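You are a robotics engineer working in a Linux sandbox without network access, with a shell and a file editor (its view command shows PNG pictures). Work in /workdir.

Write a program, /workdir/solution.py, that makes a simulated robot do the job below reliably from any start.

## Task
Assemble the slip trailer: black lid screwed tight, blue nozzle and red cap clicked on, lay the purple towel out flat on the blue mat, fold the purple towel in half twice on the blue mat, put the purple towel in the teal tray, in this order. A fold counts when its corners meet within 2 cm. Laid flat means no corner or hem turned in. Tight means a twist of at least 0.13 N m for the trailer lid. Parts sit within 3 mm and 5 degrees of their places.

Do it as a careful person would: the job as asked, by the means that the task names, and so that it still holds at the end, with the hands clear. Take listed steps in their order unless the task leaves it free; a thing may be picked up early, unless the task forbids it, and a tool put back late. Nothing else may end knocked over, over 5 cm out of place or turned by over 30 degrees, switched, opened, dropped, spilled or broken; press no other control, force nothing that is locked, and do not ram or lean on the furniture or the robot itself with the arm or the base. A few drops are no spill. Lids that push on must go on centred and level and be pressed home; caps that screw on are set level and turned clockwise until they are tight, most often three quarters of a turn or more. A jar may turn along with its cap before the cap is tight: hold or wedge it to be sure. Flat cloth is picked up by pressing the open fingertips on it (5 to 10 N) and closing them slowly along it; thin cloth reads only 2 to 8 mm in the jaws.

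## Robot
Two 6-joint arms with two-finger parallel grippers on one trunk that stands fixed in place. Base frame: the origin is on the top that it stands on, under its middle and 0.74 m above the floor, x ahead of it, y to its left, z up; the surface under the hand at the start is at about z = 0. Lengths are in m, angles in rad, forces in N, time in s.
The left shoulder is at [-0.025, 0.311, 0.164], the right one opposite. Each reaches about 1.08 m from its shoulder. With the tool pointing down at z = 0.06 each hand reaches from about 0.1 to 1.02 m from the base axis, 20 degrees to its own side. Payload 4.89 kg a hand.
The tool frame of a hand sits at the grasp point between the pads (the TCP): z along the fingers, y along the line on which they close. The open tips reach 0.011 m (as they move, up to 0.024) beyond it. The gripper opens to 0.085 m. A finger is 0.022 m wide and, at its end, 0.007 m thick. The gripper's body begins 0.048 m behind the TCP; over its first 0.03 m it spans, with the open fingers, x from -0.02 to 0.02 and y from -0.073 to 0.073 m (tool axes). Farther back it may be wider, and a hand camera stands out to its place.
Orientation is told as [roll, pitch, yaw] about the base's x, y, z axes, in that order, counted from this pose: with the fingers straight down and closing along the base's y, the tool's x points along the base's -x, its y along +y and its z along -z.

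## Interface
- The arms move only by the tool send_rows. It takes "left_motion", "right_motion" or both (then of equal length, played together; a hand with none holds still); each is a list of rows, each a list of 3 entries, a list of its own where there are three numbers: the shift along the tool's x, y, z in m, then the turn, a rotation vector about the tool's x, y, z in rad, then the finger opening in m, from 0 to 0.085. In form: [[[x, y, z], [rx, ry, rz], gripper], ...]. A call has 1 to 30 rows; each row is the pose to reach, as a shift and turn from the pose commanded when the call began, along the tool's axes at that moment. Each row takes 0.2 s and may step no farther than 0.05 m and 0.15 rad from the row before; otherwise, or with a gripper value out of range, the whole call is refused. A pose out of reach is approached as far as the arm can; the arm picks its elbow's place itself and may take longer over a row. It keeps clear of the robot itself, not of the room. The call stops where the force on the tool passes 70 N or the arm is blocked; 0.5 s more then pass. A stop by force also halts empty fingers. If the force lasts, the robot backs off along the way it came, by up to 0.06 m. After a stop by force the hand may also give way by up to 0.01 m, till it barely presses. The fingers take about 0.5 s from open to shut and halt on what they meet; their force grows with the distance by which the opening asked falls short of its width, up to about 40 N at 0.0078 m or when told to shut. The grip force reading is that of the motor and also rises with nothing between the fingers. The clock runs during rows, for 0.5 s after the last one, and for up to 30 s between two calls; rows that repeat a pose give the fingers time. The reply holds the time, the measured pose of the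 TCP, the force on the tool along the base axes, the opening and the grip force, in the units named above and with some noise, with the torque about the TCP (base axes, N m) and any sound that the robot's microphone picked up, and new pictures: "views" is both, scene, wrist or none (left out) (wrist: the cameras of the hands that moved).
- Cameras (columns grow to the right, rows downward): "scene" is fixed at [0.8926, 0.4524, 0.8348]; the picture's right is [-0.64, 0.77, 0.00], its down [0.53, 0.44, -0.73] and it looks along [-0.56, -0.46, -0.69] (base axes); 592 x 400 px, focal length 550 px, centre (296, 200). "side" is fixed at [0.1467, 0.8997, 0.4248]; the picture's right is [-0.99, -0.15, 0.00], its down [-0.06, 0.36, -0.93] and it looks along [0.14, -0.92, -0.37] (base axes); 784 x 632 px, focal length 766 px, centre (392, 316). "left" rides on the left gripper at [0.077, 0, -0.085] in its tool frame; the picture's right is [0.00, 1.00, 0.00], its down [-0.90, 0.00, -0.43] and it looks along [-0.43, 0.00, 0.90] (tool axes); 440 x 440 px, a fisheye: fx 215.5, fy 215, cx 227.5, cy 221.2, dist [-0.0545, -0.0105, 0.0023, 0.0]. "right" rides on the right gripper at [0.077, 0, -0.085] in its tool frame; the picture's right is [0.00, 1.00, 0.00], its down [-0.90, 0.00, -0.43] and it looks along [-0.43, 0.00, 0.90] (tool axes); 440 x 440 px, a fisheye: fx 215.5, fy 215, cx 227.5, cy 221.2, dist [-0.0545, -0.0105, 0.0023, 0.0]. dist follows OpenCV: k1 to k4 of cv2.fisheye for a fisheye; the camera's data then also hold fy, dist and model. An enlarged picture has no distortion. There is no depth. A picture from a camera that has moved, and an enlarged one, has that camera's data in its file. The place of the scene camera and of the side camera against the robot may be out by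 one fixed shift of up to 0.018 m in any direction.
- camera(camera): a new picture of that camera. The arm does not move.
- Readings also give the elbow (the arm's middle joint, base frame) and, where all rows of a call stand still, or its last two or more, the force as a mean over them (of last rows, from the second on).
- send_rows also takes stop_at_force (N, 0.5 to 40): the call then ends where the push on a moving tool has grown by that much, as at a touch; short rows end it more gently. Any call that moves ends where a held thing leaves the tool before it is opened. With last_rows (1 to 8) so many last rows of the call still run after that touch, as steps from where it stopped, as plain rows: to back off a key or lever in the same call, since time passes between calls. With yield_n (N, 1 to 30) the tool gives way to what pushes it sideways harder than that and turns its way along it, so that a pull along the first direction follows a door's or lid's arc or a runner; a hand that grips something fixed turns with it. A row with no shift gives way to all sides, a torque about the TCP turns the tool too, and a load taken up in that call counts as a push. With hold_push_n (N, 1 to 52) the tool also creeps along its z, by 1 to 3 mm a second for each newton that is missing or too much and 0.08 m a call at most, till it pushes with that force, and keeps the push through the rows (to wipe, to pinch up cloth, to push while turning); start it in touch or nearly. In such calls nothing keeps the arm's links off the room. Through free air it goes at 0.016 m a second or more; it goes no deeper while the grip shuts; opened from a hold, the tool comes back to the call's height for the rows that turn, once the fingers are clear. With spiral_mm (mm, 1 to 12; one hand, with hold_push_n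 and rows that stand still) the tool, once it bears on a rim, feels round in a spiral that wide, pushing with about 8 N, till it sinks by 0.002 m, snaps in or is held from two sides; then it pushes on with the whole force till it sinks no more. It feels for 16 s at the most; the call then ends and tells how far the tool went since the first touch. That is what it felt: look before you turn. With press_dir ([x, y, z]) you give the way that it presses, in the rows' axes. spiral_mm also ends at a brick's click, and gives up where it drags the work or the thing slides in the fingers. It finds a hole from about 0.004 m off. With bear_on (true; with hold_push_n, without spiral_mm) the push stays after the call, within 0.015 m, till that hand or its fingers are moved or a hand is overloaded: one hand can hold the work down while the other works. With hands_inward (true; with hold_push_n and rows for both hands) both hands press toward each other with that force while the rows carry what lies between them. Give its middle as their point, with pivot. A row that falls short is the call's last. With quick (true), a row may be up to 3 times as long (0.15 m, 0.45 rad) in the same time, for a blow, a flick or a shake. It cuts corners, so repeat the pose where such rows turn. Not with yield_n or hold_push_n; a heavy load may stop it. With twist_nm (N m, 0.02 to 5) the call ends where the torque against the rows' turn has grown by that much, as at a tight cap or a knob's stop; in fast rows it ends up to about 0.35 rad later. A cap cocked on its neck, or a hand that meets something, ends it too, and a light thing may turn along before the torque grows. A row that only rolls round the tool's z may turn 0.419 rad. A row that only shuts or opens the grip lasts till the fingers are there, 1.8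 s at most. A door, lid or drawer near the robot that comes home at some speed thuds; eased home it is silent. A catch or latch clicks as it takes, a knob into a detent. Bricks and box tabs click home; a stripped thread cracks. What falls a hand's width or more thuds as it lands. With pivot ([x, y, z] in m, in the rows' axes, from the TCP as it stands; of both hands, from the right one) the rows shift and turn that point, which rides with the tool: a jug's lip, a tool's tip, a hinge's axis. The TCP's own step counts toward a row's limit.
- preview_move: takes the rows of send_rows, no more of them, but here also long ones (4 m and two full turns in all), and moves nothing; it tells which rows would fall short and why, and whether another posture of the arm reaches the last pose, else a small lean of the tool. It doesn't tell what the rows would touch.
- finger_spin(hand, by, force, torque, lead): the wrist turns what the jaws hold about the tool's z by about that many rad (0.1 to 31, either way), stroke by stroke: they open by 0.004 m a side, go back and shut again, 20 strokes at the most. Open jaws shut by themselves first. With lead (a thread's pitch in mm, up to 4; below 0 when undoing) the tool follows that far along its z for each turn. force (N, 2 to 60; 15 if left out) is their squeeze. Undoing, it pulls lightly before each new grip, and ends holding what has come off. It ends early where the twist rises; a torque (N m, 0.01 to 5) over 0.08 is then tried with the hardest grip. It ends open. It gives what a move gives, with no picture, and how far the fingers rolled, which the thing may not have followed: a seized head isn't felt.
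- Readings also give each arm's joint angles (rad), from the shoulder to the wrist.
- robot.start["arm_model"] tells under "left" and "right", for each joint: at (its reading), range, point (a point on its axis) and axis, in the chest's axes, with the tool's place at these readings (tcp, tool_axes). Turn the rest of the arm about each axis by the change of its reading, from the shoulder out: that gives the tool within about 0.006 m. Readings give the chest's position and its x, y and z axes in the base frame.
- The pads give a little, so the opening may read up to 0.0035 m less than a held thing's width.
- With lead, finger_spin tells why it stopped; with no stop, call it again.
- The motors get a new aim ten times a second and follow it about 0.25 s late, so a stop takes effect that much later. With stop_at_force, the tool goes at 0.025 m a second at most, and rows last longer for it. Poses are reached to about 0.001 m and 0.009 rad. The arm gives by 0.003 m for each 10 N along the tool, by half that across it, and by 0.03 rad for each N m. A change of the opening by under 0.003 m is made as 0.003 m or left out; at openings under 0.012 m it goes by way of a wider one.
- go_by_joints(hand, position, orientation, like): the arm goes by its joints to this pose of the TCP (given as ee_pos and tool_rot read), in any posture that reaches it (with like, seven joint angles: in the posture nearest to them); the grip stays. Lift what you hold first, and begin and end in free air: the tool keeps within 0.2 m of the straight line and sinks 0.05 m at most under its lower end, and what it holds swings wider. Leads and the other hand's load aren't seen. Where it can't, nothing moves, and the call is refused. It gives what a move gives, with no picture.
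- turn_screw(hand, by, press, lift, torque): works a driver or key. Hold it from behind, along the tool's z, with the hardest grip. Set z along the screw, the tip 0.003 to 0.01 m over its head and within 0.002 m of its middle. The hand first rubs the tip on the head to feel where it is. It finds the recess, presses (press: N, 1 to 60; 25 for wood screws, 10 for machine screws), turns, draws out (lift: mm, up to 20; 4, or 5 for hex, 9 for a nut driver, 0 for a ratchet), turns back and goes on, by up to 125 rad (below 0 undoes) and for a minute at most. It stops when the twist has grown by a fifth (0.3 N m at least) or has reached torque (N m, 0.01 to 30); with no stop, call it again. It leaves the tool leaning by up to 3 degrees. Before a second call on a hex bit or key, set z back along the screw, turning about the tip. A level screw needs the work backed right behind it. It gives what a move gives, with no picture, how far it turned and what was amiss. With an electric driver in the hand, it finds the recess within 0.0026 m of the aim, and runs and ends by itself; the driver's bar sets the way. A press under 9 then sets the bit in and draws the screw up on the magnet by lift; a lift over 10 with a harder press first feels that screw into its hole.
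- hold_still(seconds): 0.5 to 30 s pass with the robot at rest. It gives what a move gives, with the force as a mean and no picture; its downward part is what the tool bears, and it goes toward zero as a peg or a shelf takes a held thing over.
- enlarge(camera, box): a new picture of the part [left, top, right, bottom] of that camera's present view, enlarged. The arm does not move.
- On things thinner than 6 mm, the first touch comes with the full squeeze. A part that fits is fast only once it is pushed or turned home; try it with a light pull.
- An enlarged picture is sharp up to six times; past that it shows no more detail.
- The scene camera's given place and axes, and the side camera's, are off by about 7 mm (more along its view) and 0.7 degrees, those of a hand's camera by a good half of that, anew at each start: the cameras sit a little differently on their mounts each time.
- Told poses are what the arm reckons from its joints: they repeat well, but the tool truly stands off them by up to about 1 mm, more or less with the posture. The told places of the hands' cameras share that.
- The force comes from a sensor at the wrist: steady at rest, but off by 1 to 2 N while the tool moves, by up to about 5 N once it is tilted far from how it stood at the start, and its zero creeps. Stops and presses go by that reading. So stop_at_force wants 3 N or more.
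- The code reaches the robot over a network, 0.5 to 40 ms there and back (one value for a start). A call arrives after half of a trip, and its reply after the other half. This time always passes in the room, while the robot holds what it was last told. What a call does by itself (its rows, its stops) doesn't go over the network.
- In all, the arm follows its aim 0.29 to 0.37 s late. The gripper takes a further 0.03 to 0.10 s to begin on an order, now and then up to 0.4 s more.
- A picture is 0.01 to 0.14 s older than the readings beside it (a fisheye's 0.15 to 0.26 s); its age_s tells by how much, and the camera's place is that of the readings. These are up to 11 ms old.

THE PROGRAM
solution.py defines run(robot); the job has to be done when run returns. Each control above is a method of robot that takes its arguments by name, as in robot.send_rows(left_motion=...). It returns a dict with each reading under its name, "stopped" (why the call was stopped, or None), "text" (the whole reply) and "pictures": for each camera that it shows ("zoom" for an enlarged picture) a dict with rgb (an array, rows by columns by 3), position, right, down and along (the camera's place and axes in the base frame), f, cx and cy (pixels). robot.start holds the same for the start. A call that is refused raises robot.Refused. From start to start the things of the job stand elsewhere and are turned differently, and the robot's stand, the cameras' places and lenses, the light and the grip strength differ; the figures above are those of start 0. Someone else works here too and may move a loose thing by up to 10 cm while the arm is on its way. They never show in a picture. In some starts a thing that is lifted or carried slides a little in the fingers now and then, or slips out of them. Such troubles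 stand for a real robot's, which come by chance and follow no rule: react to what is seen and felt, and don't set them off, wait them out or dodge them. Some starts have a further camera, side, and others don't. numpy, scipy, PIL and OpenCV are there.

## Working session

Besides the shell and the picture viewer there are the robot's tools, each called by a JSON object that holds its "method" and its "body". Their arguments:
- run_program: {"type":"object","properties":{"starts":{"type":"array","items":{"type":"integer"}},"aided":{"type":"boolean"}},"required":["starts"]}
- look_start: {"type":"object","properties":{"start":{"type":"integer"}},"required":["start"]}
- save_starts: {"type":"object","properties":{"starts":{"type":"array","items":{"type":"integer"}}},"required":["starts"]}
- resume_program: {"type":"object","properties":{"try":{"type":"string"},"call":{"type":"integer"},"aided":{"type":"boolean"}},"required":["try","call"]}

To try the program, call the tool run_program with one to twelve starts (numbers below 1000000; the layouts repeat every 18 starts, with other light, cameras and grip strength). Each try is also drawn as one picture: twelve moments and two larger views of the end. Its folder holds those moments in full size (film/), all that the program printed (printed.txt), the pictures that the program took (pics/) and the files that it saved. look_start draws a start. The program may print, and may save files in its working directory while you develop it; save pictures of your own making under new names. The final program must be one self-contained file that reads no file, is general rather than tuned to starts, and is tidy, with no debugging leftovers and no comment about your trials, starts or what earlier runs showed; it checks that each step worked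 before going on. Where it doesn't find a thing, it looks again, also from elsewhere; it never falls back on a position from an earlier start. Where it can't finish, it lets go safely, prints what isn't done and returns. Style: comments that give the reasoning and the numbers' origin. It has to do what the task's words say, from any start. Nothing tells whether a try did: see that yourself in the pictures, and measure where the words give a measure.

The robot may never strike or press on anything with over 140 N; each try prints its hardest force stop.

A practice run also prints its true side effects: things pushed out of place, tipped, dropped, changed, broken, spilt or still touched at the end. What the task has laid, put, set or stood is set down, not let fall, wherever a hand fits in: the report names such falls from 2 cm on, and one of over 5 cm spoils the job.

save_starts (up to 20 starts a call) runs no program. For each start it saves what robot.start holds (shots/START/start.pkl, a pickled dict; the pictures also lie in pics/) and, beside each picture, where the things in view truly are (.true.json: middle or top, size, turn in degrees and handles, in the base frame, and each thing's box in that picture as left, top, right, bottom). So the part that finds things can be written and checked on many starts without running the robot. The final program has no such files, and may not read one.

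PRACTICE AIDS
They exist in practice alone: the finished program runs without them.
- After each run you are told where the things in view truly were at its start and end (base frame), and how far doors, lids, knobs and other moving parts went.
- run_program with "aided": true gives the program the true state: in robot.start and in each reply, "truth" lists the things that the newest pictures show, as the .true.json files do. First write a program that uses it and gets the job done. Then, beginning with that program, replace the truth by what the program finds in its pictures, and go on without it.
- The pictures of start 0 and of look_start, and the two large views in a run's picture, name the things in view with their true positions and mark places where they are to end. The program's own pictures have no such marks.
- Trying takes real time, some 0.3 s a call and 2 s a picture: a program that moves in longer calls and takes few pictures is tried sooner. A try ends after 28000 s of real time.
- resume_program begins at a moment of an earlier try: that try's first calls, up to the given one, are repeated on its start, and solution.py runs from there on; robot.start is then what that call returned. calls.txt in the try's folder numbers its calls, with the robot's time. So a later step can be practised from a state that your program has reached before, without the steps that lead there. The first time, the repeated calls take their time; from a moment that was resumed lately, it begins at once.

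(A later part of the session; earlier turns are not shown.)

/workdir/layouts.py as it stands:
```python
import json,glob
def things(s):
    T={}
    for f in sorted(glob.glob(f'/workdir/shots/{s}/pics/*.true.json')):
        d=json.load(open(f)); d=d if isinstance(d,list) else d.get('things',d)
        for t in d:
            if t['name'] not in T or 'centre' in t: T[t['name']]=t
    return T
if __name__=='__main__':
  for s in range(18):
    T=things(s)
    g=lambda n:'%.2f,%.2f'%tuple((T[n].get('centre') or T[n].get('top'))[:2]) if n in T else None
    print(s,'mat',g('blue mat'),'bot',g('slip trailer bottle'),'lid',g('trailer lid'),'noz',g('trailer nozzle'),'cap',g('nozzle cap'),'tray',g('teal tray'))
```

```bash
cd /workdir && cat fin/a_geometry.py fin/b_arms.py
```

```text
import contextlib
import functools
import itertools
import math
import re
from collections import namedtuple

import cv2
import numpy as np
from scipy.optimize import least_squares
from scipy.spatial.transform import Rotation


class Trouble(Exception):
    """A step cannot be finished; the text says why."""


class OutOfReach(Trouble):
    """No way was found to a pose, and nothing has moved."""


# ---------------------------------------------------------------------------------------------
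# Geometry
# ---------------------------------------------------------------------------------------------

X, Y, UP = np.eye(3)
FINGERS_DOWN = np.diag([-1.0, 1.0, -1.0])  # the tool's axes at roll = pitch = yaw = 0
Pose = namedtuple("Pose", "p R")  # place of the TCP; the tool's axes as columns


def vec(*numbers):
    return np.array(numbers, float)


def norm(v):
    return np.linalg.norm(v, axis=-1)


def unit(v):
    return v / norm(v)[..., None]


def flat(v):
    return v * vec(1, 1, 0)


def left_of(v):
    return np.cross(UP, v)


def heading(v):
    return math.atan2(v[1], v[0])


def toward(angle):
    return vec(math.cos(angle), math.sin(angle), 0)


def turn(rotation_vector):
    return Rotation.from_rotvec(rotation_vector).as_matrix()


def turn_between(first, second):
    """The rotation vector, in the first frame's axes, that leads to the second frame."""
    return Rotation.from_matrix(first.T @ second).as_rotvec()


def down(yaw=0.0):
    """Fingers straight down. The hand's camera then stands on the side opposite to `yaw`."""
    return turn(yaw * UP) @ FINGERS_DOWN


def leaning(direction, angle):
    """The rotation that leans the wrist toward `direction`, about the fingertips."""
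    return turn(left_of(direction) * angle)


def smooth(s):
    s = min(1.0, max(0.0, s))
    return s * s * (3 - 2 * s)


class Rectangle(namedtuple("Rectangle", "x y yaw length width")):
    """A level rectangle whose length runs along `yaw`."""

    @property
    def centre(self):
        return vec(self.x, self.y, 0)

    def corner(self, along, across):
        axis = toward(self.yaw)
        return self.centre + (along * self.length * axis + across * self.width * left_of(axis)) / 2

    def outside(self, points):
        """Distance of the points from the outline, below zero inside."""
        axis = toward(self.yaw)
        offset = points - self.centre
        over = np.stack([abs(offset @ axis) - self.length / 2,
                         abs(offset @ left_of(axis)) - self.width / 2], -1)
        return norm(np.maximum(over, 0)) + np.minimum(over.max(-1), 0)

    @classmethod
    def around(cls, points):
        (x, y), (a, b), degrees = cv2.minAreaRect(points[:, :2].astype(np.float32))
        yaw = math.radians(degrees) + (0 if a >= b else math.pi / 2)
        return cls(x, y, (yaw + math.pi / 2) % math.pi - math.pi / 2, max(a, b), min(a, b))


# ---------------------------------------------------------------------------------------------
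# The arms
# ---------------------------------------------------------------------------------------------

LEFT, RIGHT = HANDS = ("left", "right")
OPEN = 0.085
ROW_TIME, ROW_SHIFT, ROW_TURN, CALL_ROWS = 0.2, 0.049, 0.148, 30  # just inside send_rows' limits
TRAVEL_HEIGHT = 0.2  # of the TCP: the fingertips clear the assembled trailer by 0.04 m

# Link lengths, read off robot.start["arm_model"]. The left arm is the right one's mirror image.
SHOULDER = vec(0.06, -0.42, 0.164)
UPPER_ARM, FOREARM, WRIST_SIDE, WRIST_LINK, HAND_LENGTH = 0.425, 0.392, 0.134, 0.1, 0.2423
MIRROR = {RIGHT: vec(1, 1, 1), LEFT: vec(1, -1, 1)}
ROLL_RANGE = 3.0  # the last joint ends at 3.05 rad either way


def fingertip(gap):
    """How far the tips reach beyond the TCP: the fingers swing on links 0.0575 m long."""
    return math.sqrt(0.0575**2 - (gap / 2 - 0.0055) ** 2) - 0.033


def arm_joints(hand, pose):
    """The six joint angles for a pose, elbow up, or None if it is out of reach."""
    x, z = pose.R[:, 0] * MIRROR[hand], pose.R[:, 2] * MIRROR[hand]
    wrist = pose.p * MIRROR[hand] - HAND_LENGTH * z - SHOULDER
    radius = norm(flat(wrist))
    if radius <= WRIST_SIDE:
        return None
    base = heading(wrist) - math.asin(WRIST_SIDE / radius)
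    ahead, side = toward(base), left_of(toward(base))
    link = unit(np.cross(z, side))
    end = wrist - WRIST_LINK * link
    out, up = end @ ahead, end[2]
    bend = (out**2 + up**2 - UPPER_ARM**2 - FOREARM**2) / (2 * UPPER_ARM * FOREARM)
    if abs(bend) > 1:
        return None
    elbow = math.acos(bend)
    lift = math.atan2(out, up) - math.atan2(FOREARM * math.sin(elbow), UPPER_ARM + FOREARM * bend)
    return vec(base, lift, elbow, math.atan2(link[2], link @ ahead), math.acos(z @ side),
               math.atan2(-x @ np.cross(z, link), -x @ link))


def arm_shape(hand, joints):
    """The tool's pose for these joint angles, and the middles of the three wrist joints."""
    base, lift, elbow, pitch, swing, roll = joints
    ahead, side = toward(base), left_of(toward(base))
    end = SHOULDER + sum(length * (math.sin(angle) * ahead + math.cos(angle) * UP)
                         for length, angle in ((UPPER_ARM, lift), (FOREARM, lift + elbow)))
    link = math.cos(pitch) * ahead + math.sin(pitch) * UP
    z = math.sin(swing) * np.cross(side, link) + math.cos(swing) * side
    x = -math.cos(roll) * link - math.sin(roll) * np.cross(z, link)
    wrists = end + np.cumsum([0 * side, WRIST_SIDE * side, WRIST_LINK * link], axis=0)
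    x, z, wrists = x * MIRROR[hand], z * MIRROR[hand], wrists * MIRROR[hand]
    return Pose(wrists[2] + HAND_LENGTH * z, np.column_stack([x, np.cross(z, x), z])), wrists


def upright_at(hand, point, roll):
    """The pose at this point with the fingers down and the last joint at `roll`."""
    joints = arm_joints(hand, Pose(point, down()))
    return Pose(point, down(0.0 if joints is None else MIRROR[hand][1] * (joints[5] - roll)))


def reachable_yaw(hand, point, yaw):
    """This yaw for a hand that points down, or the nearest that the last joint allows."""
    joints = arm_joints(hand, Pose(point, down(yaw)))
    return yaw if joints is None else yaw + MIRROR[hand][1] * (joints[5] - np.clip(joints[5], -2.9, 2.9))


def between(first, second):
    """The straight way from one pose to another, as a function of s from 0 to 1."""
    spin = turn_between(first.R, second.R)
    return lambda s: Pose(first.p + s * (second.p - first.p), first.R @ turn(s * spin))


def round_the_base(hand, first, second):
    """A way that keeps its distance from the arm's base and the wrist joints within range."""
    joints = [arm_joints(hand, pose) for pose in (first, second)]
    if joints[0] is None or joints[1] is None:
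        return between(first, second)
    base = flat(SHOULDER * MIRROR[hand])
    polar = [vec(heading(p - base), norm(flat(p - base)), p[2]) for p in (first.p, second.p)]

    def way(s):
        angle, radius, height = polar[0] + s * (polar[1] - polar[0])
        pose, _ = arm_shape(hand, joints[0] + s * (joints[1] - joints[0]))
        return Pose(base + radius * toward(angle) + height * UP, pose.R)

    return way


def raised(pose, by):
    return Pose(pose.p + by * UP, pose.R)


def backed(pose, by):
    return Pose(pose.p - by * pose.R[:, 2], pose.R)


def at_least(pose, height):
    return raised(pose, max(0.0, height - pose.p[2]))


class Arms:
    """Moves in the base frame, turned into rows; holds the newest readings."""

    def __init__(self, robot):
        self.robot = robot
        self.reply = robot.start
        self.snaps = 0  # how many the microphone has picked up
        self.opening = {hand: 0.0 if self.reply[hand + "_finger_force"] > 10
                        else min(OPEN, self.gap(hand)) for hand in HANDS}

    def pose(self, hand):
        axes = Rotation.from_euler("xyz", self.reply[hand + "_tool_rot"]).as_matrix()
        return Pose(vec(*self.reply[hand + "_ee_pos"]), axes @ FINGERS_DOWN)

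    def gap(self, hand):
        return self.reply[hand + "_finger_gap"]

    def load(self, hand):
        """The force with which the hand presses down."""
        return self.reply[hand + "_contact_force"][2]

    def note(self, reply):
        self.reply = reply
        self.snaps += bool(re.search("heard:.*(snap|click)", reply["text"]))
        return reply["stopped"]

    def wait(self, seconds=0.5):
        self.note(self.robot.hold_still(seconds=seconds))

    def rows(self, hand, track):
        now = self.pose(hand)
        turns = np.array([turn_between(now.R, pose.R) for pose, _ in track])
        for before, spin in zip(turns, turns[1:]):
            if norm(spin - before) > math.pi:  # past half a turn: keep going the same way round
                spin *= 1 - 2 * math.pi / norm(spin)
        # The wrist sticks up to 0.009 rad off its aim. Correcting that only shifts the tool.
        turns *= norm(turns).max() > 0.013
        return [[(now.R.T @ (pose.p - now.p)).tolist(), spin.tolist(), float(gap)]
                for (pose, gap), spin in zip(track, turns)]

    def send(self, tracks, **options):
        """One call. `tracks` holds a (pose, opening) for each row of each hand."""
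        motions = {hand + "_motion": self.rows(hand, track) for hand, track in tracks.items()}
        self.opening.update({hand: track[-1][1] for hand, track in tracks.items()})
        return self.note(self.robot.send_rows(**motions, **options))

    def roll(self, hand, angle, step=0.4, **options):
        """Turn about the tool's own axis: clockwise, seen from above, with the fingers down."""
        count = math.ceil(abs(angle) / step)
        rows = [[[0, 0, 0], [0, 0, angle * (k + 1) / count], float(self.opening[hand])]
                for k in range(count)]
        return self.note(self.robot.send_rows(**{hand + "_motion": rows}, **options))

    def follow(self, ways, gap=None, seconds=0.0, eased=True):
        """Play the hands' ways together through free air, in as few rows as the limits allow."""
        count = max(1, round(seconds / ROW_TIME))
        while True:
            times = np.linspace(0, 1, count + 1)
            times = (1 - np.cos(math.pi * times)) / 2 if eased else times
            poses = {hand: [way(s) for s in times] for hand, way in ways.items()}
            worst = max(max(norm(b.p - a.p) / ROW_SHIFT, norm(turn_between(a.R, b.R)) / ROW_TURN)
                        for track in poses.values() for a, b in zip(track, track[1:]))
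            if worst <= 0.97:
                break
            count = max(count + 1, math.ceil(count * worst))
        for rows in np.array_split(np.arange(1, count + 1), math.ceil(count / CALL_ROWS)):
            tracks = {hand: [(poses[hand][k], self.opening[hand] if gap is None else gap)
                             for k in rows] for hand in ways}
            stopped = self.send(tracks)
            # A pose out of reach stops nothing, so the place reached is checked as well.
            short = max(norm(self.pose(hand).p - tracks[hand][-1][0].p) for hand in ways)
            if stopped or short > 0.02:
                raise Trouble(f"a move ended early ({stopped or 'out of reach'})")

    def move(self, goals, gap=None, seconds=0.0):
        self.follow({hand: between(self.pose(hand), goal) for hand, goal in goals.items()},
                    gap, seconds)

    def shift(self, hands, offset, gap=None, seconds=0.0):
        self.move({hand: Pose(self.pose(hand).p + offset, self.pose(hand).R) for hand in hands},
                  gap, seconds)

    def settle(self, hand, goal, tolerance=0.0005):
        """Long moves end a millimetre or two off; short ones take that out."""
        for _ in range(3):
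            if norm(self.pose(hand).p - goal.p) < tolerance:
                return
            self.move({hand: goal}, seconds=0.4)

    def travel(self, hand, goal, gap=None, height=TRAVEL_HEIGHT):
        """Straight up to `height`, round to above the goal, and straight down to it."""
        start = self.pose(hand)
        if start.p[2] < height - 0.005:
            self.move({hand: at_least(start, height)})
        self.follow({hand: round_the_base(hand, self.pose(hand), at_least(goal, height))}, gap)
        if goal.p[2] < height:
            self.move({hand: goal})

    def grip(self, hands, *gaps):
        """Take the fingers through these openings, a row each, where the hands stand."""
        self.send({hand: [(self.pose(hand), gap) for gap in gaps] for hand in hands})

    def touch(self, hand, depth, force=3.0, step=0.004):
        """Sink by `depth` at the most; tell whether the hand met something on the way."""
        start = self.pose(hand)
        count = min(CALL_ROWS, math.ceil(depth / step))
        track = [(raised(start, -depth * (k + 1) / count), self.opening[hand])
                 for k in range(count)]
        return bool(self.send({hand: track}, stop_at_force=force))

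    def reaches(self, hand, goal, height=TRAVEL_HEIGHT, deeper=0.0):
        """Whether the robot finds travel()'s way, and a bit deeper, clear of its own body."""
        way = round_the_base(hand, at_least(self.pose(hand), height), at_least(goal, height))
        poses = [*map(way, np.linspace(0, 1, 9)), raised(goal, -deeper)]
        track = [(pose, self.opening[hand]) for pose in poses]
        try:
            reply = self.robot.preview_move(**{hand + "_motion": self.rows(hand, track)})
        except self.robot.Refused:
            return False
        return "fall short" not in reply["text"]
```

```bash
cd /workdir && cat fin/c_views.py fin/e_table.py fin/y_survey.py
```

```text
# ---------------------------------------------------------------------------------------------
# Pictures
# ---------------------------------------------------------------------------------------------

CAMERA_PLACE = vec(0.077, 0, -0.085)  # in the tool frame, as told
CAMERA_AXES = np.array([[0, 1, 0], [-0.903, 0, -0.43], [-0.43, 0, 0.903]]).T


class View:
    """A picture and the camera that took it. `mount` is how far the camera truly sits off its
    told place: a shift and a rotation vector along its own axes."""

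    def __init__(self, picture, mount=np.zeros(6)):
        self.picture = picture
        self.rgb = picture["rgb"]
        axes = np.array([picture["right"], picture["down"], picture["along"]], float).T
        self.position = picture["position"] + axes @ mount[:3]
        self.axes = axes @ turn(mount[3:])
        self.focal = vec(picture["f"], picture.get("fy", picture["f"]))
        self.middle = vec(picture["cx"], picture["cy"]) - 0.5  # told from the first pixel's edge
        self.bend = picture["dist"] if picture.get("model") == "fisheye" else None

    def colours(self):
        """Red over green and blue over green, as logarithms, and the brightness. The two ratios
        hardly change with light and shadow; the 10 keeps the grain of dark pixels out of them."""
        soft = cv2.GaussianBlur(self.rgb.astype(np.float32), (0, 0), 0.8)
        red, green, blue = np.moveaxis(np.log(soft + 10), 2, 0)
        return red - green, blue - green, soft.max(axis=2)

    def ground(self):
        """For each pixel, the place on the table that lies behind it."""
        rows, columns = np.indices(self.rgb.shape[:2])
        return self.on_level(np.stack([columns, rows], -1))

    def project(self, points):
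        local = (points - self.position) @ self.axes
        if self.bend is None:
            return self.middle + self.focal * local[..., :2] / np.maximum(local[..., 2:], 1e-6)
        radius = norm(local[..., :2]) + 1e-12
        angle = np.arctan2(radius, local[..., 2])
        bent = angle * (1 + sum(k * angle ** (2 * n + 2) for n, k in enumerate(self.bend)))
        return self.middle + self.focal * local[..., :2] * (bent / radius)[..., None]

    def on_level(self, pixels, height=0.0):
        """Where the rays through these pixels meet a level plane."""
        plane = (np.asarray(pixels, float) - self.middle) / self.focal
        if self.bend is not None:
            plane = cv2.fisheye.undistortPoints(
                plane.reshape(-1, 1, 2), np.eye(3), np.asarray(self.bend, float)).reshape(plane.shape)
        rays = np.concatenate([plane, np.ones_like(plane[..., :1])], -1) @ self.axes.T
        reach = (height - self.position[2]) / np.minimum(rays[..., 2:], -1e-3)
        return self.position + reach * rays


def grown(mask, pixels):
    return cv2.dilate(mask.astype(np.uint8), np.ones((2 * pixels + 1,) * 2, np.uint8)) > 0


def cleaned(mask, pixels=1):
    """The mask without what is thinner than 2 * pixels + 1."""
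    return grown(~grown(~mask, pixels), pixels)


def crossings(score, near):
    """The places within the mask `near` where `score` passes zero, to a fraction of a pixel."""
    found = []
    for image, mask, order in ((score, near, [1, 0]), (score.T, near.T, [0, 1])):
        rows, columns = np.nonzero((image[:-1] * image[1:] < 0) & mask[:-1] & mask[1:])
        before, after = image[rows, columns], image[rows + 1, columns]
        found.append(np.column_stack([rows + before / (before - after), columns])[:, order])
    return np.concatenate(found)


def sample(image, pixels):
    """The image's values at these places."""
    columns, rows = np.moveaxis(np.round(pixels).astype(int), -1, 0)
    return image[rows.clip(0, image.shape[0] - 1), columns.clip(0, image.shape[1] - 1)]


def thinned(points, count):
    return points[:: max(1, len(points) // count)]


def patches(mask, smallest=12):
    """The outer contours of the mask's patches, the largest first."""
    contours, _ = cv2.findContours(mask.astype(np.uint8), cv2.RETR_EXTERNAL, cv2.CHAIN_APPROX_NONE)
    contours = [c[:, 0] for c in contours if cv2.contourArea(c) >= smallest]
    return sorted(contours, key=cv2.contourArea, reverse=True)


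# The two colour ratios of the things, as the hand cameras show them (red, blue):
#   table (0.1, -0.35)   mat (-0.35, 0.27)   towel (0.35, 0.5)   tray (-1.2, 0)
#   nozzle (-0.9, 0.55)   cap (1.4, -0.35)   bottle (0, -0.12)
# The limits below lie about halfway between a thing and what may be next to it.

def is_table(view):
    red, blue, light = view.colours
    return (blue < -0.2) & (abs(red - 0.1) < 0.2) & (light > 50)


def is_mat(view):
    red, blue, light = view.colours
    return (red < -0.12) & (blue > 0.12) & (blue > -0.35 * red) & (light > 50)


def is_tray(view):
    red, blue, light = view.colours
    return (red < -0.35) & (abs(blue) < -0.25 * red) & (blue < 0.2) & (light > 30)


def is_towel(view):
    red, blue, light = view.colours
    return (red > 0.03) & (blue > 0.18) & (blue > 0.75 * red) & (light > 30)


def mat_rim(view):
    """Pixels where the mat borders on the bare table."""
    red, blue, _ = view.colours
    mat, table = cleaned(is_mat(view), 2), cleaned(is_table(view), 2)
    if not mat.any() or not table.any():
        return np.zeros((0, 2))
    tint = blue - red
    halfway = (np.median(tint[mat]) + np.median(tint[table])) / 2
    return thinned(crossings(tint - halfway, grown(mat, 3) & grown(table, 3)), 300)


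def forgiving(misses, scale):
    """Misses for a least-squares fit in which those far above `scale` count for little."""
    return np.sign(misses) * scale * np.sqrt(np.log1p((misses / scale) ** 2))


def calibrate(views, mat):
    """The mount of a hand camera, and the mat, that best explain the mat's edges in all views.

    The camera sits some 4 mm and 0.4 degrees off its told place, more than the lid's thread
    forgives. That error turns with the hand and the mat does not, which tells the two apart."""
    rims = [mat_rim(view) for view in views]
    start = np.concatenate([np.zeros(6), mat, [0]])
    # How far off each may be: the mount, the mat, and the pixels by which blur moves an edge.
    spread = vec(0.004, 0.004, 0.006, 0.007, 0.007, 0.007, 0.02, 0.02, 0.05, 0.02, 0.02, 0.5)

    def misses(values):
        parts = []
        for view, rim in zip(views, rims):
            view = View(view.picture, values[:6])
            points = view.on_level(rim)
            pixel = norm(points - view.position) ** 2 / view.position[2] / view.focal[0]
            parts.append(Rectangle(*values[6:11]).outside(points) / pixel + values[11])
        return np.concatenate(parts)

    values = start
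    for scale in (8.0, 2.0, 0.6):
        values = least_squares(lambda v: np.append(forgiving(misses(v), scale), (v - start) / spread),
                               values, x_scale=spread).x
    return values[:6], Rectangle(*values[6:11]), np.median(abs(misses(values)))


class Eyes:
    """The two hand cameras. The fixed ones are too far away, and the arms hide much from them."""

    def __init__(self, arms):
        self.arms = arms
        self.mount = {hand: np.zeros(6) for hand in HANDS}

    def wide(self, hand):
        self.arms.wait()  # a picture is up to 0.26 s older than the pose that comes with it
        return View(self.arms.robot.camera(camera=hand)["pictures"][hand], self.mount[hand])

    def close(self, hand, point, radius, wait=True):
        """An enlarged picture of what lies within `radius` of `point`."""
        if wait:
            self.arms.wait()
        pose = self.arms.pose(hand)
        right, below, along = (pose.R @ CAMERA_AXES).T
        lens = dict(self.arms.robot.start["pictures"][hand]) if "pictures" in self.arms.robot.start and hand in self.arms.robot.start["pictures"] else dict(rgb=np.zeros((440,440,3)),f=215.5,fy=215,cx=227.5,cy=221.2,dist=[-0.0545,-0.0105,0.0023,0],model='fisheye')
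        lens.update(position=pose.p + pose.R @ CAMERA_PLACE, right=right, down=below, along=along)
        view = View(lens, self.mount[hand])
        size = view.rgb.shape[0]
        half = np.clip(view.focal[0] * math.atan(radius / norm(point - view.position)), 25, 110)
        u, v = np.clip(view.project(point), half, size - half)
        box = [int(round(edge)) for edge in (u - half, v - half, u + half, v + half)]
        reply = self.arms.robot.enlarge(camera=hand, box=box)
        return View(reply["pictures"]["zoom"], self.mount[hand])


# ---------------------------------------------------------------------------------------------
# What stands on the table, and how much room it leaves the hand
# ---------------------------------------------------------------------------------------------

PARKED = {LEFT: Pose(vec(0.38, 0.55, 0.35), down()), RIGHT: Pose(vec(0.45, -0.5, 0.33), down())}
ROBOT_FEET = vec([0.02, 0, 0.05], [0.06, -0.42, 0.08], [0.06, 0.42, 0.08])  # x, y, radius
TRAY_HEIGHT, TRAY_FLOOR, HEAP_HEIGHT = 0.04, 0.004, 0.075


def hand_balls(gap):
    """Balls (x, y, z, radius) in the tool frame that cover fingers, links, body and camera.
    The first four are the fingertips."""
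    tip, half = fingertip(gap), gap / 2
    balls = [(x, side * (half + 0.0035), tip - 0.004, 0.005) for x in (-0.007, 0.007) for side in (-1, 1)]
    for side in (-1, 1):
        balls += [(0, side * (half + 0.005), tip - 0.02, 0.011),
                  (0, side * (half + 0.014), tip - 0.042, 0.015),
                  (0, side * (0.047 + 0.12 * gap), -0.065, 0.019)]
    balls += [(0, 0, z, 0.038) for z in (-0.11, -0.15, -0.19)]
    return np.array(balls + [(0, 0, -0.065, 0.022), (*CAMERA_PLACE, 0.024)])


class Table:
    """The things seen so far, and the ways of the right hand among them."""

    def __init__(self, arms, eyes):
        self.arms, self.eyes = arms, eyes
        self.mat = self.tray = None
        self.heap = np.zeros((0, 3))  # points on the towel's outline
        self.parts = {}  # shape -> Part, for those that stand or lie on the table
        self.trailer_top = BOTTLE.length

    def holds(self, point):
        """Whether a point is in the working area: the mat, and the table to its right."""
        return (0 < point[0] < self.mat.corner(1, 0)[0] + 0.1
                and -0.72 < point[1] < self.mat.corner(0, 1)[1] + 0.02
                and (norm(ROBOT_FEET[:, :2] - point[:2]) > ROBOT_FEET[:, 2] + 0.02).all())

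    def floor_at(self, point):
        return TRAY_FLOOR if self.tray and self.tray.outside(point) < 0 else 0.0

    def obstacles(self, without=None):
        """Upright cylinders (x, y, radius, top). Two huge ones stand for the crowded bench
        beyond the mat and for the laundry to its left."""
        far = 50.0
        found = [(x, y, radius, 0.1 if y else 1.0) for x, y, radius in ROBOT_FEET]
        found += [(self.mat.corner(1, 0)[0] + 0.1 + far, 0, far, 0.2),
                  (0.4, self.mat.corner(0, 1)[1] + 0.03 + far, far, 0.12)]
        found += [(x, y, 0.02, HEAP_HEIGHT) for x, y, _ in self.heap]
        if self.tray:
            found += [(*self.tray.corner(*side)[:2], 0.004, TRAY_HEIGHT)
                      for s in np.linspace(-1, 1, 30) for side in ((s, 1), (s, -1), (1, s), (-1, s))]
        for shape, part in self.parts.items():
            if shape is without:
                continue
            x, y, z = part.centre
            if shape is BOTTLE:
                found += [(x, y, 0.027, 0.066), (x, y, 0.018, 0.088), (x, y, 0.009, self.trailer_top)]
            else:
                found += [(x, y, max(shape.radius, shape.length / 2), z + shape.length / 2)]
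        return np.array(found)

    @staticmethod
    def room(pose, gap, obstacles, hand=RIGHT):
        """The least distance of a hand and its wrist from anything; below zero if the pose
        collides, or if the arm would be folded, stretched or twisted to near its limits."""
        joints = arm_joints(hand, pose)
        if (joints is None or not 0.45 < joints[2] < 2.72 or math.sin(joints[4]) < 0.45
                or abs(joints[5]) > ROLL_RANGE):
            return -1.0
        balls = hand_balls(gap)
        middles = np.vstack([pose.p + balls[:, :3] @ pose.R.T, arm_shape(hand, joints)[1]])
        radii = np.append(balls[:, 3], [0.065] * 3)
        beside = norm(middles[:, None, :2] - obstacles[:, :2]) - obstacles[:, 2]
        above = middles[:, None, 2] - obstacles[:, 3]
        nearest = np.hypot(np.maximum(beside, 0), np.maximum(above, 0)).min(axis=1)
        # The table cannot have been moved, so only the wrist keeps its distance from it.
        return min((nearest - radii).min(), (middles[-3:, 2] - radii[-3:]).min(),
                   (middles[4:, 2] - radii[4:]).min() + 0.02)

    def go(self, poses, gap=None, without=None, deeper=0.0):
        """Take the right hand to the first of these poses that it can get to, and return that.

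        It goes as low as is safe, so that a part which slips out of the fingers falls little."""
        obstacles = self.obstacles(without)
        for goal in itertools.islice(poses, 12):
            heights = []
            for height in (0.07, 0.12, 0.16, 0.2, 0.28):
                way = round_the_base(RIGHT, at_least(self.arms.pose(RIGHT), height), at_least(goal, height))
                if all(self.room(way(s), gap or 0.04, obstacles) > 0.02 for s in np.linspace(0, 1, 25)):
                    heights.append(height)
            for height in sorted({*heights[:1], *heights[-1:]}) or [0.28]:
                if self.arms.reaches(RIGHT, goal, height, deeper):
                    self.arms.travel(RIGHT, goal, gap, height)
                    return goal
        raise OutOfReach("the right hand finds no way there")

    def joint_travel(self, pose):
        now, then = arm_joints(RIGHT, self.arms.pose(RIGHT)), arm_joints(RIGHT, pose)
        return 0.0 if now is None else abs(then - now).max()

    def look_down(self, point, height=0.14, yaws=None, slant=0.0, gap=None):
        """Bring the right camera above `point`, or `slant` short of it, or as near as it can go."""
        outward, obstacles = unit(flat(point - SHOULDER)), self.obstacles()
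        place = CAMERA_PLACE + CAMERA_AXES @ self.eyes.mount[RIGHT][:3]
        options = []
        for yaw, aside, lift in itertools.product(yaws or np.radians(np.arange(0, 360, 20)),
                                                  (0, 0.04, 0.08, 0.12), (0, 0.05)):
            camera = flat(point) - slant * toward(yaw) + aside * outward
            pose = Pose(camera - flat(down(yaw) @ place) + (height + lift) * UP, down(yaw))
            if self.room(pose, gap or self.arms.opening[RIGHT], obstacles) > 0.012:
                options.append((60 * aside + 10 * lift + 0.3 * self.joint_travel(pose), pose))
        return self.go(best_first(options), gap)

    # -- finding things --

    def find_mat(self, hand):
        """Look at the table from high up, from another place each time, till the mat is seen."""
        for x, y in ((0.47, 0.1), (0.55, 0.2), (0.4, 0.0)):
            self.arms.travel(hand, Pose(vec(x, y, 0.36), down()), OPEN)
            view = self.eyes.wide(hand)
            for pixels in patches(cleaned(is_mat(view), 2), 5000)[:1]:
                box = Rectangle.around(view.on_level(pixels))
                if 0.3 < box.width and box.length < 0.8:
                    if abs(box.yaw) > math.pi / 4:  # its first side is to be the one along x
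                        box = Rectangle(box.x, box.y, box.yaw % math.pi - math.pi / 2, box.width, box.length)
                    self.mat = box
                    return view
        raise Trouble("the blue mat is not to be seen")

    def calibrate(self, hand, views):
        mount, mat, miss = calibrate(views, self.mat)
        if miss > 0.5:
            raise Trouble(f"the {hand} camera's views of the mat do not agree")
        self.eyes.mount[hand], self.mat = mount, mat

    def note_tray(self, view):
        for pixels in patches(cleaned(is_tray(view), 1), 2000):
            box = Rectangle.around(view.on_level(cv2.convexHull(pixels)[:, 0], TRAY_HEIGHT))
            if self.holds(box.centre) and 0.18 < box.width and box.length < 0.34:
                self.tray = box
                return True
        return False

    def note_heap(self, view):
        for pixels in patches(cleaned(is_towel(view), 1), 1000):
            points = view.on_level(thinned(pixels, 30), 0.02)
            if self.holds(points.mean(axis=0)):
                self.heap = np.vstack([points, (points + points.mean(axis=0)) / 2])
                return

    def sightings(self, view, shape):
        """Where this view shows something of the shape's colour and size."""
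        boxes = [box for _, box in outlines(view, shape, self.mat, shape.length / 3 if shape is not BOTTLE else 0.045)]
        bottle = self.parts.get(BOTTLE) if shape is not BOTTLE else None
        return [box.centre for box in boxes if self.holds(box.centre)
                and not (bottle and bottle.outside(view, view.project(box.centre + shape.length / 3 * UP)[None])[0] < 0)]

    def note_things(self, view):
        """Bring the places of the tray and the loose parts up to date from a wide view."""
        self.note_tray(view)
        for shape in list(self.parts):
            places = self.sightings(view, shape)
            if len(places) == 1 and norm(places[0] - flat(self.parts[shape].centre)) > 0.015:
                self.parts[shape] = shape.standing(*places[0][:2])

    def search_views(self):
        """Views that between them cover the working area, the strip beside the mat first."""
        side = self.mat.corner(0, -1)[1]
        for x, y, yaw in ((0.42, side - 0.08, 0.0), (0.55, side - 0.12, 1.3), (0.36, side, -1.3),
                          (0.5, self.mat.y, 0.0), (0.5, -0.55, 0.0), (0.3, self.mat.y, 1.3)):
            try:
                self.go([Pose(vec(x, y, 0.3), down(yaw))], OPEN if self.arms.gap(RIGHT) < 0.005 else None)
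            except OutOfReach:
                continue
            yield self.eyes.wide(RIGHT)

    def places(self, shape):
        """Where a part may be: where it was last seen, then wherever a search turns it up."""
        if shape in self.parts:
            yield flat(self.parts[shape].centre)
        for view in self.search_views():
            self.note_things(view)
            yield from self.sightings(view, shape)


def best_first(options):
    return [pose for _, pose in sorted(options, key=lambda option: option[0])]


def survey(table):
    """Find the mat, calibrate both cameras on its edges, and note what stands where."""
    arms, eyes = table.arms, table.eyes
    arms.travel(RIGHT, PARKED[RIGHT], OPEN)
    views = [table.find_mat(LEFT)]
    for along, across, height, yaw in ((0.4, -0.4, 0.25, 1.5), (0.1, 0.3, 0.15, 1.5), (0.5, -0.3, 0.17, -1.5)):
        arms.travel(LEFT, Pose(table.mat.corner(along, across) + height * UP, down(yaw)), height=0.15)
        views.append(eyes.wide(LEFT))
    table.calibrate(LEFT, views)
    overview = View(views[0].picture, eyes.mount[LEFT])
    table.note_heap(overview)
    arms.travel(LEFT, PARKED[LEFT])

    # The right hand does the fine work, so it also sees one corner from close by, from three sides.
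    corner = table.mat.corner(1, -1)
    ahead = heading(corner - SHOULDER)
    views = []
    for yaw in (ahead + 2.0, ahead, ahead - 2.0):
        arms.travel(RIGHT, Pose(corner + 0.06 * toward(yaw) + 0.15 * UP, down(yaw)), height=0.15)
        views += [eyes.wide(RIGHT), eyes.close(RIGHT, corner, 0.08, wait=False)]
    high = list(itertools.islice(table.search_views(), 1))
    table.calibrate(RIGHT, views + high)
    for view in (overview, View(high[0].picture, eyes.mount[RIGHT])):
        table.note_tray(view)
        for shape in (BOTTLE, LID, NOZZLE, CAP):
            for place in table.sightings(view, shape)[:1]:
                table.parts[shape] = shape.standing(*place[:2])
```

```bash
cd /workdir; cat off.py; cat exp/f3.py
```

```text
# offline helpers
import sys,glob,pickle
sys.path.insert(0,'/workdir')
from lib import *
def load(run,tag=None,cam=None,kind=None):
    out=[]
    for f in sorted(glob.glob('/workdir/runs/%s/d/*.pkl'%run)):
        d=pickle.load(open(f,'rb')); d['file']=f
        k='wide' if d['pic'].get('model')=='fisheye' else 'zoom'
        if (tag is None or d['tag']==tag or (isinstance(tag,tuple) and d['tag'] in tag)) and cam in (None,d['cam']) and kind in (None,k): out.append(d)
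    return out
def sheet(ims,cols,size,out='/workdir/v/m.png'):
    ims=[cv2.resize(np.ascontiguousarray(i if i.ndim==3 else np.dstack([i]*3)).astype(np.uint8),(size,int(size*i.shape[0]/i.shape[1])),interpolation=cv2.INTER_AREA) for i in ims]
    h=max(i.shape[0] for i in ims); W=np.zeros((h*((len(ims)+cols-1)//cols),size*cols,3),np.uint8)
    for k,i in enumerate(ims): W[k//cols*h:k//cols*h+i.shape[0],k%cols*size:(k%cols+1)*size]=i
    cv2.imwrite(out,W[...,::-1])
RUNS=['040_start%d'%s for s in (0,4,6,15,19,21,29,32)]
from layouts import things
def world(s):
    class R: start=pickle.load(open('/workdir/shots/%d/start.pkl'%s,'rb'))
    tr=things(s); g=lambda n: vec(*(tr[n].get('centre') or tr[n]['top']))
    T=Table(Arms(R),None); m=g('blue mat') if 'blue mat' in tr else g('purple towel')+vec(.12,-.047,0)
    T.mat=Rectangle(m[0],m[1],0,.48,.55); T.tray=Rectangle(*g('teal tray')[:2],math.radians(tr['teal tray']['yaw']),.29,.23)
    return T,g
import re as _re
def mounts(run):
    l=[l for l in open('/workdir/runs/%s/log.txt'%run) if l.startswith('SURVEY')][0]
    return {h:np.array([float(x) for x in _re.search(r"'%s': array\(\[([^\]]*)\]"%h,l).group(1).split(',')]) for h in HANDS}
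def pic(run,n): return pickle.load(open('/workdir/runs/%s/d/%03d.pkl'%(run,n),'rb'))
def view(run,n):
    d=pic(run,n); return View(d['pic'],mounts(run)[d['cam']])
def rect(v,c,half,px=1000,h=0.006,yaw=0):
    n=int(2*half*px); a=(np.arange(n)-n/2)/px
    P=flat(c)+h*UP+(-a[:,None,None])*toward(yaw)+(-a[None,:,None])*left_of(toward(yaw))
    uv=v.project(P).astype(np.float32)
    return cv2.remap(v.rgb,uv[...,0],uv[...,1],cv2.INTER_CUBIC)
def stretch(im):
    g=im.astype(np.float32); lo,hi=np.percentile(g,(1,99.5)); return np.clip((g-lo)/(hi-lo)*255,0,255).astype(np.uint8)
INJECT={}
def tr(r,*names):
    return [(n[-6:],r.truth[n]['centre'],r.truth[n]['tilt']) for n in names if n in r.truth]
NAME={LID:'trailer lid',NOZZLE:'trailer nozzle',CAP:'nozzle cap',BOTTLE:'slip trailer bottle'}
def run(robot):
    r=Spy(robot); a=Arms(r); e=Eyes(a); T=Table(a,e); A=Assembly(T); v=claim()
    try:
        survey(T); say('SURVEY',T.mat,T.tray,{s.name:p.centre for s,p in T.parts.items()},e.mount); say(list(a.reply))
        for shape in (LID,NOZZLE,CAP):
            r.tag=shape.name; INJECT[shape.name]=1e-3*vec(*v,0)
            for k in range(6):
                try: A.add(shape); break
                except Trouble as t:
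                    print('TROUBLE',r.n,t); say('TROUBLE',t); INJECT.clear(); A.free_hand()
            print(shape.name,'t',a.reply['time'],r.n,tr(r,NAME[shape],NAME[BOTTLE]))
    except Exception: print(traceback.format_exc()[-700:])
```

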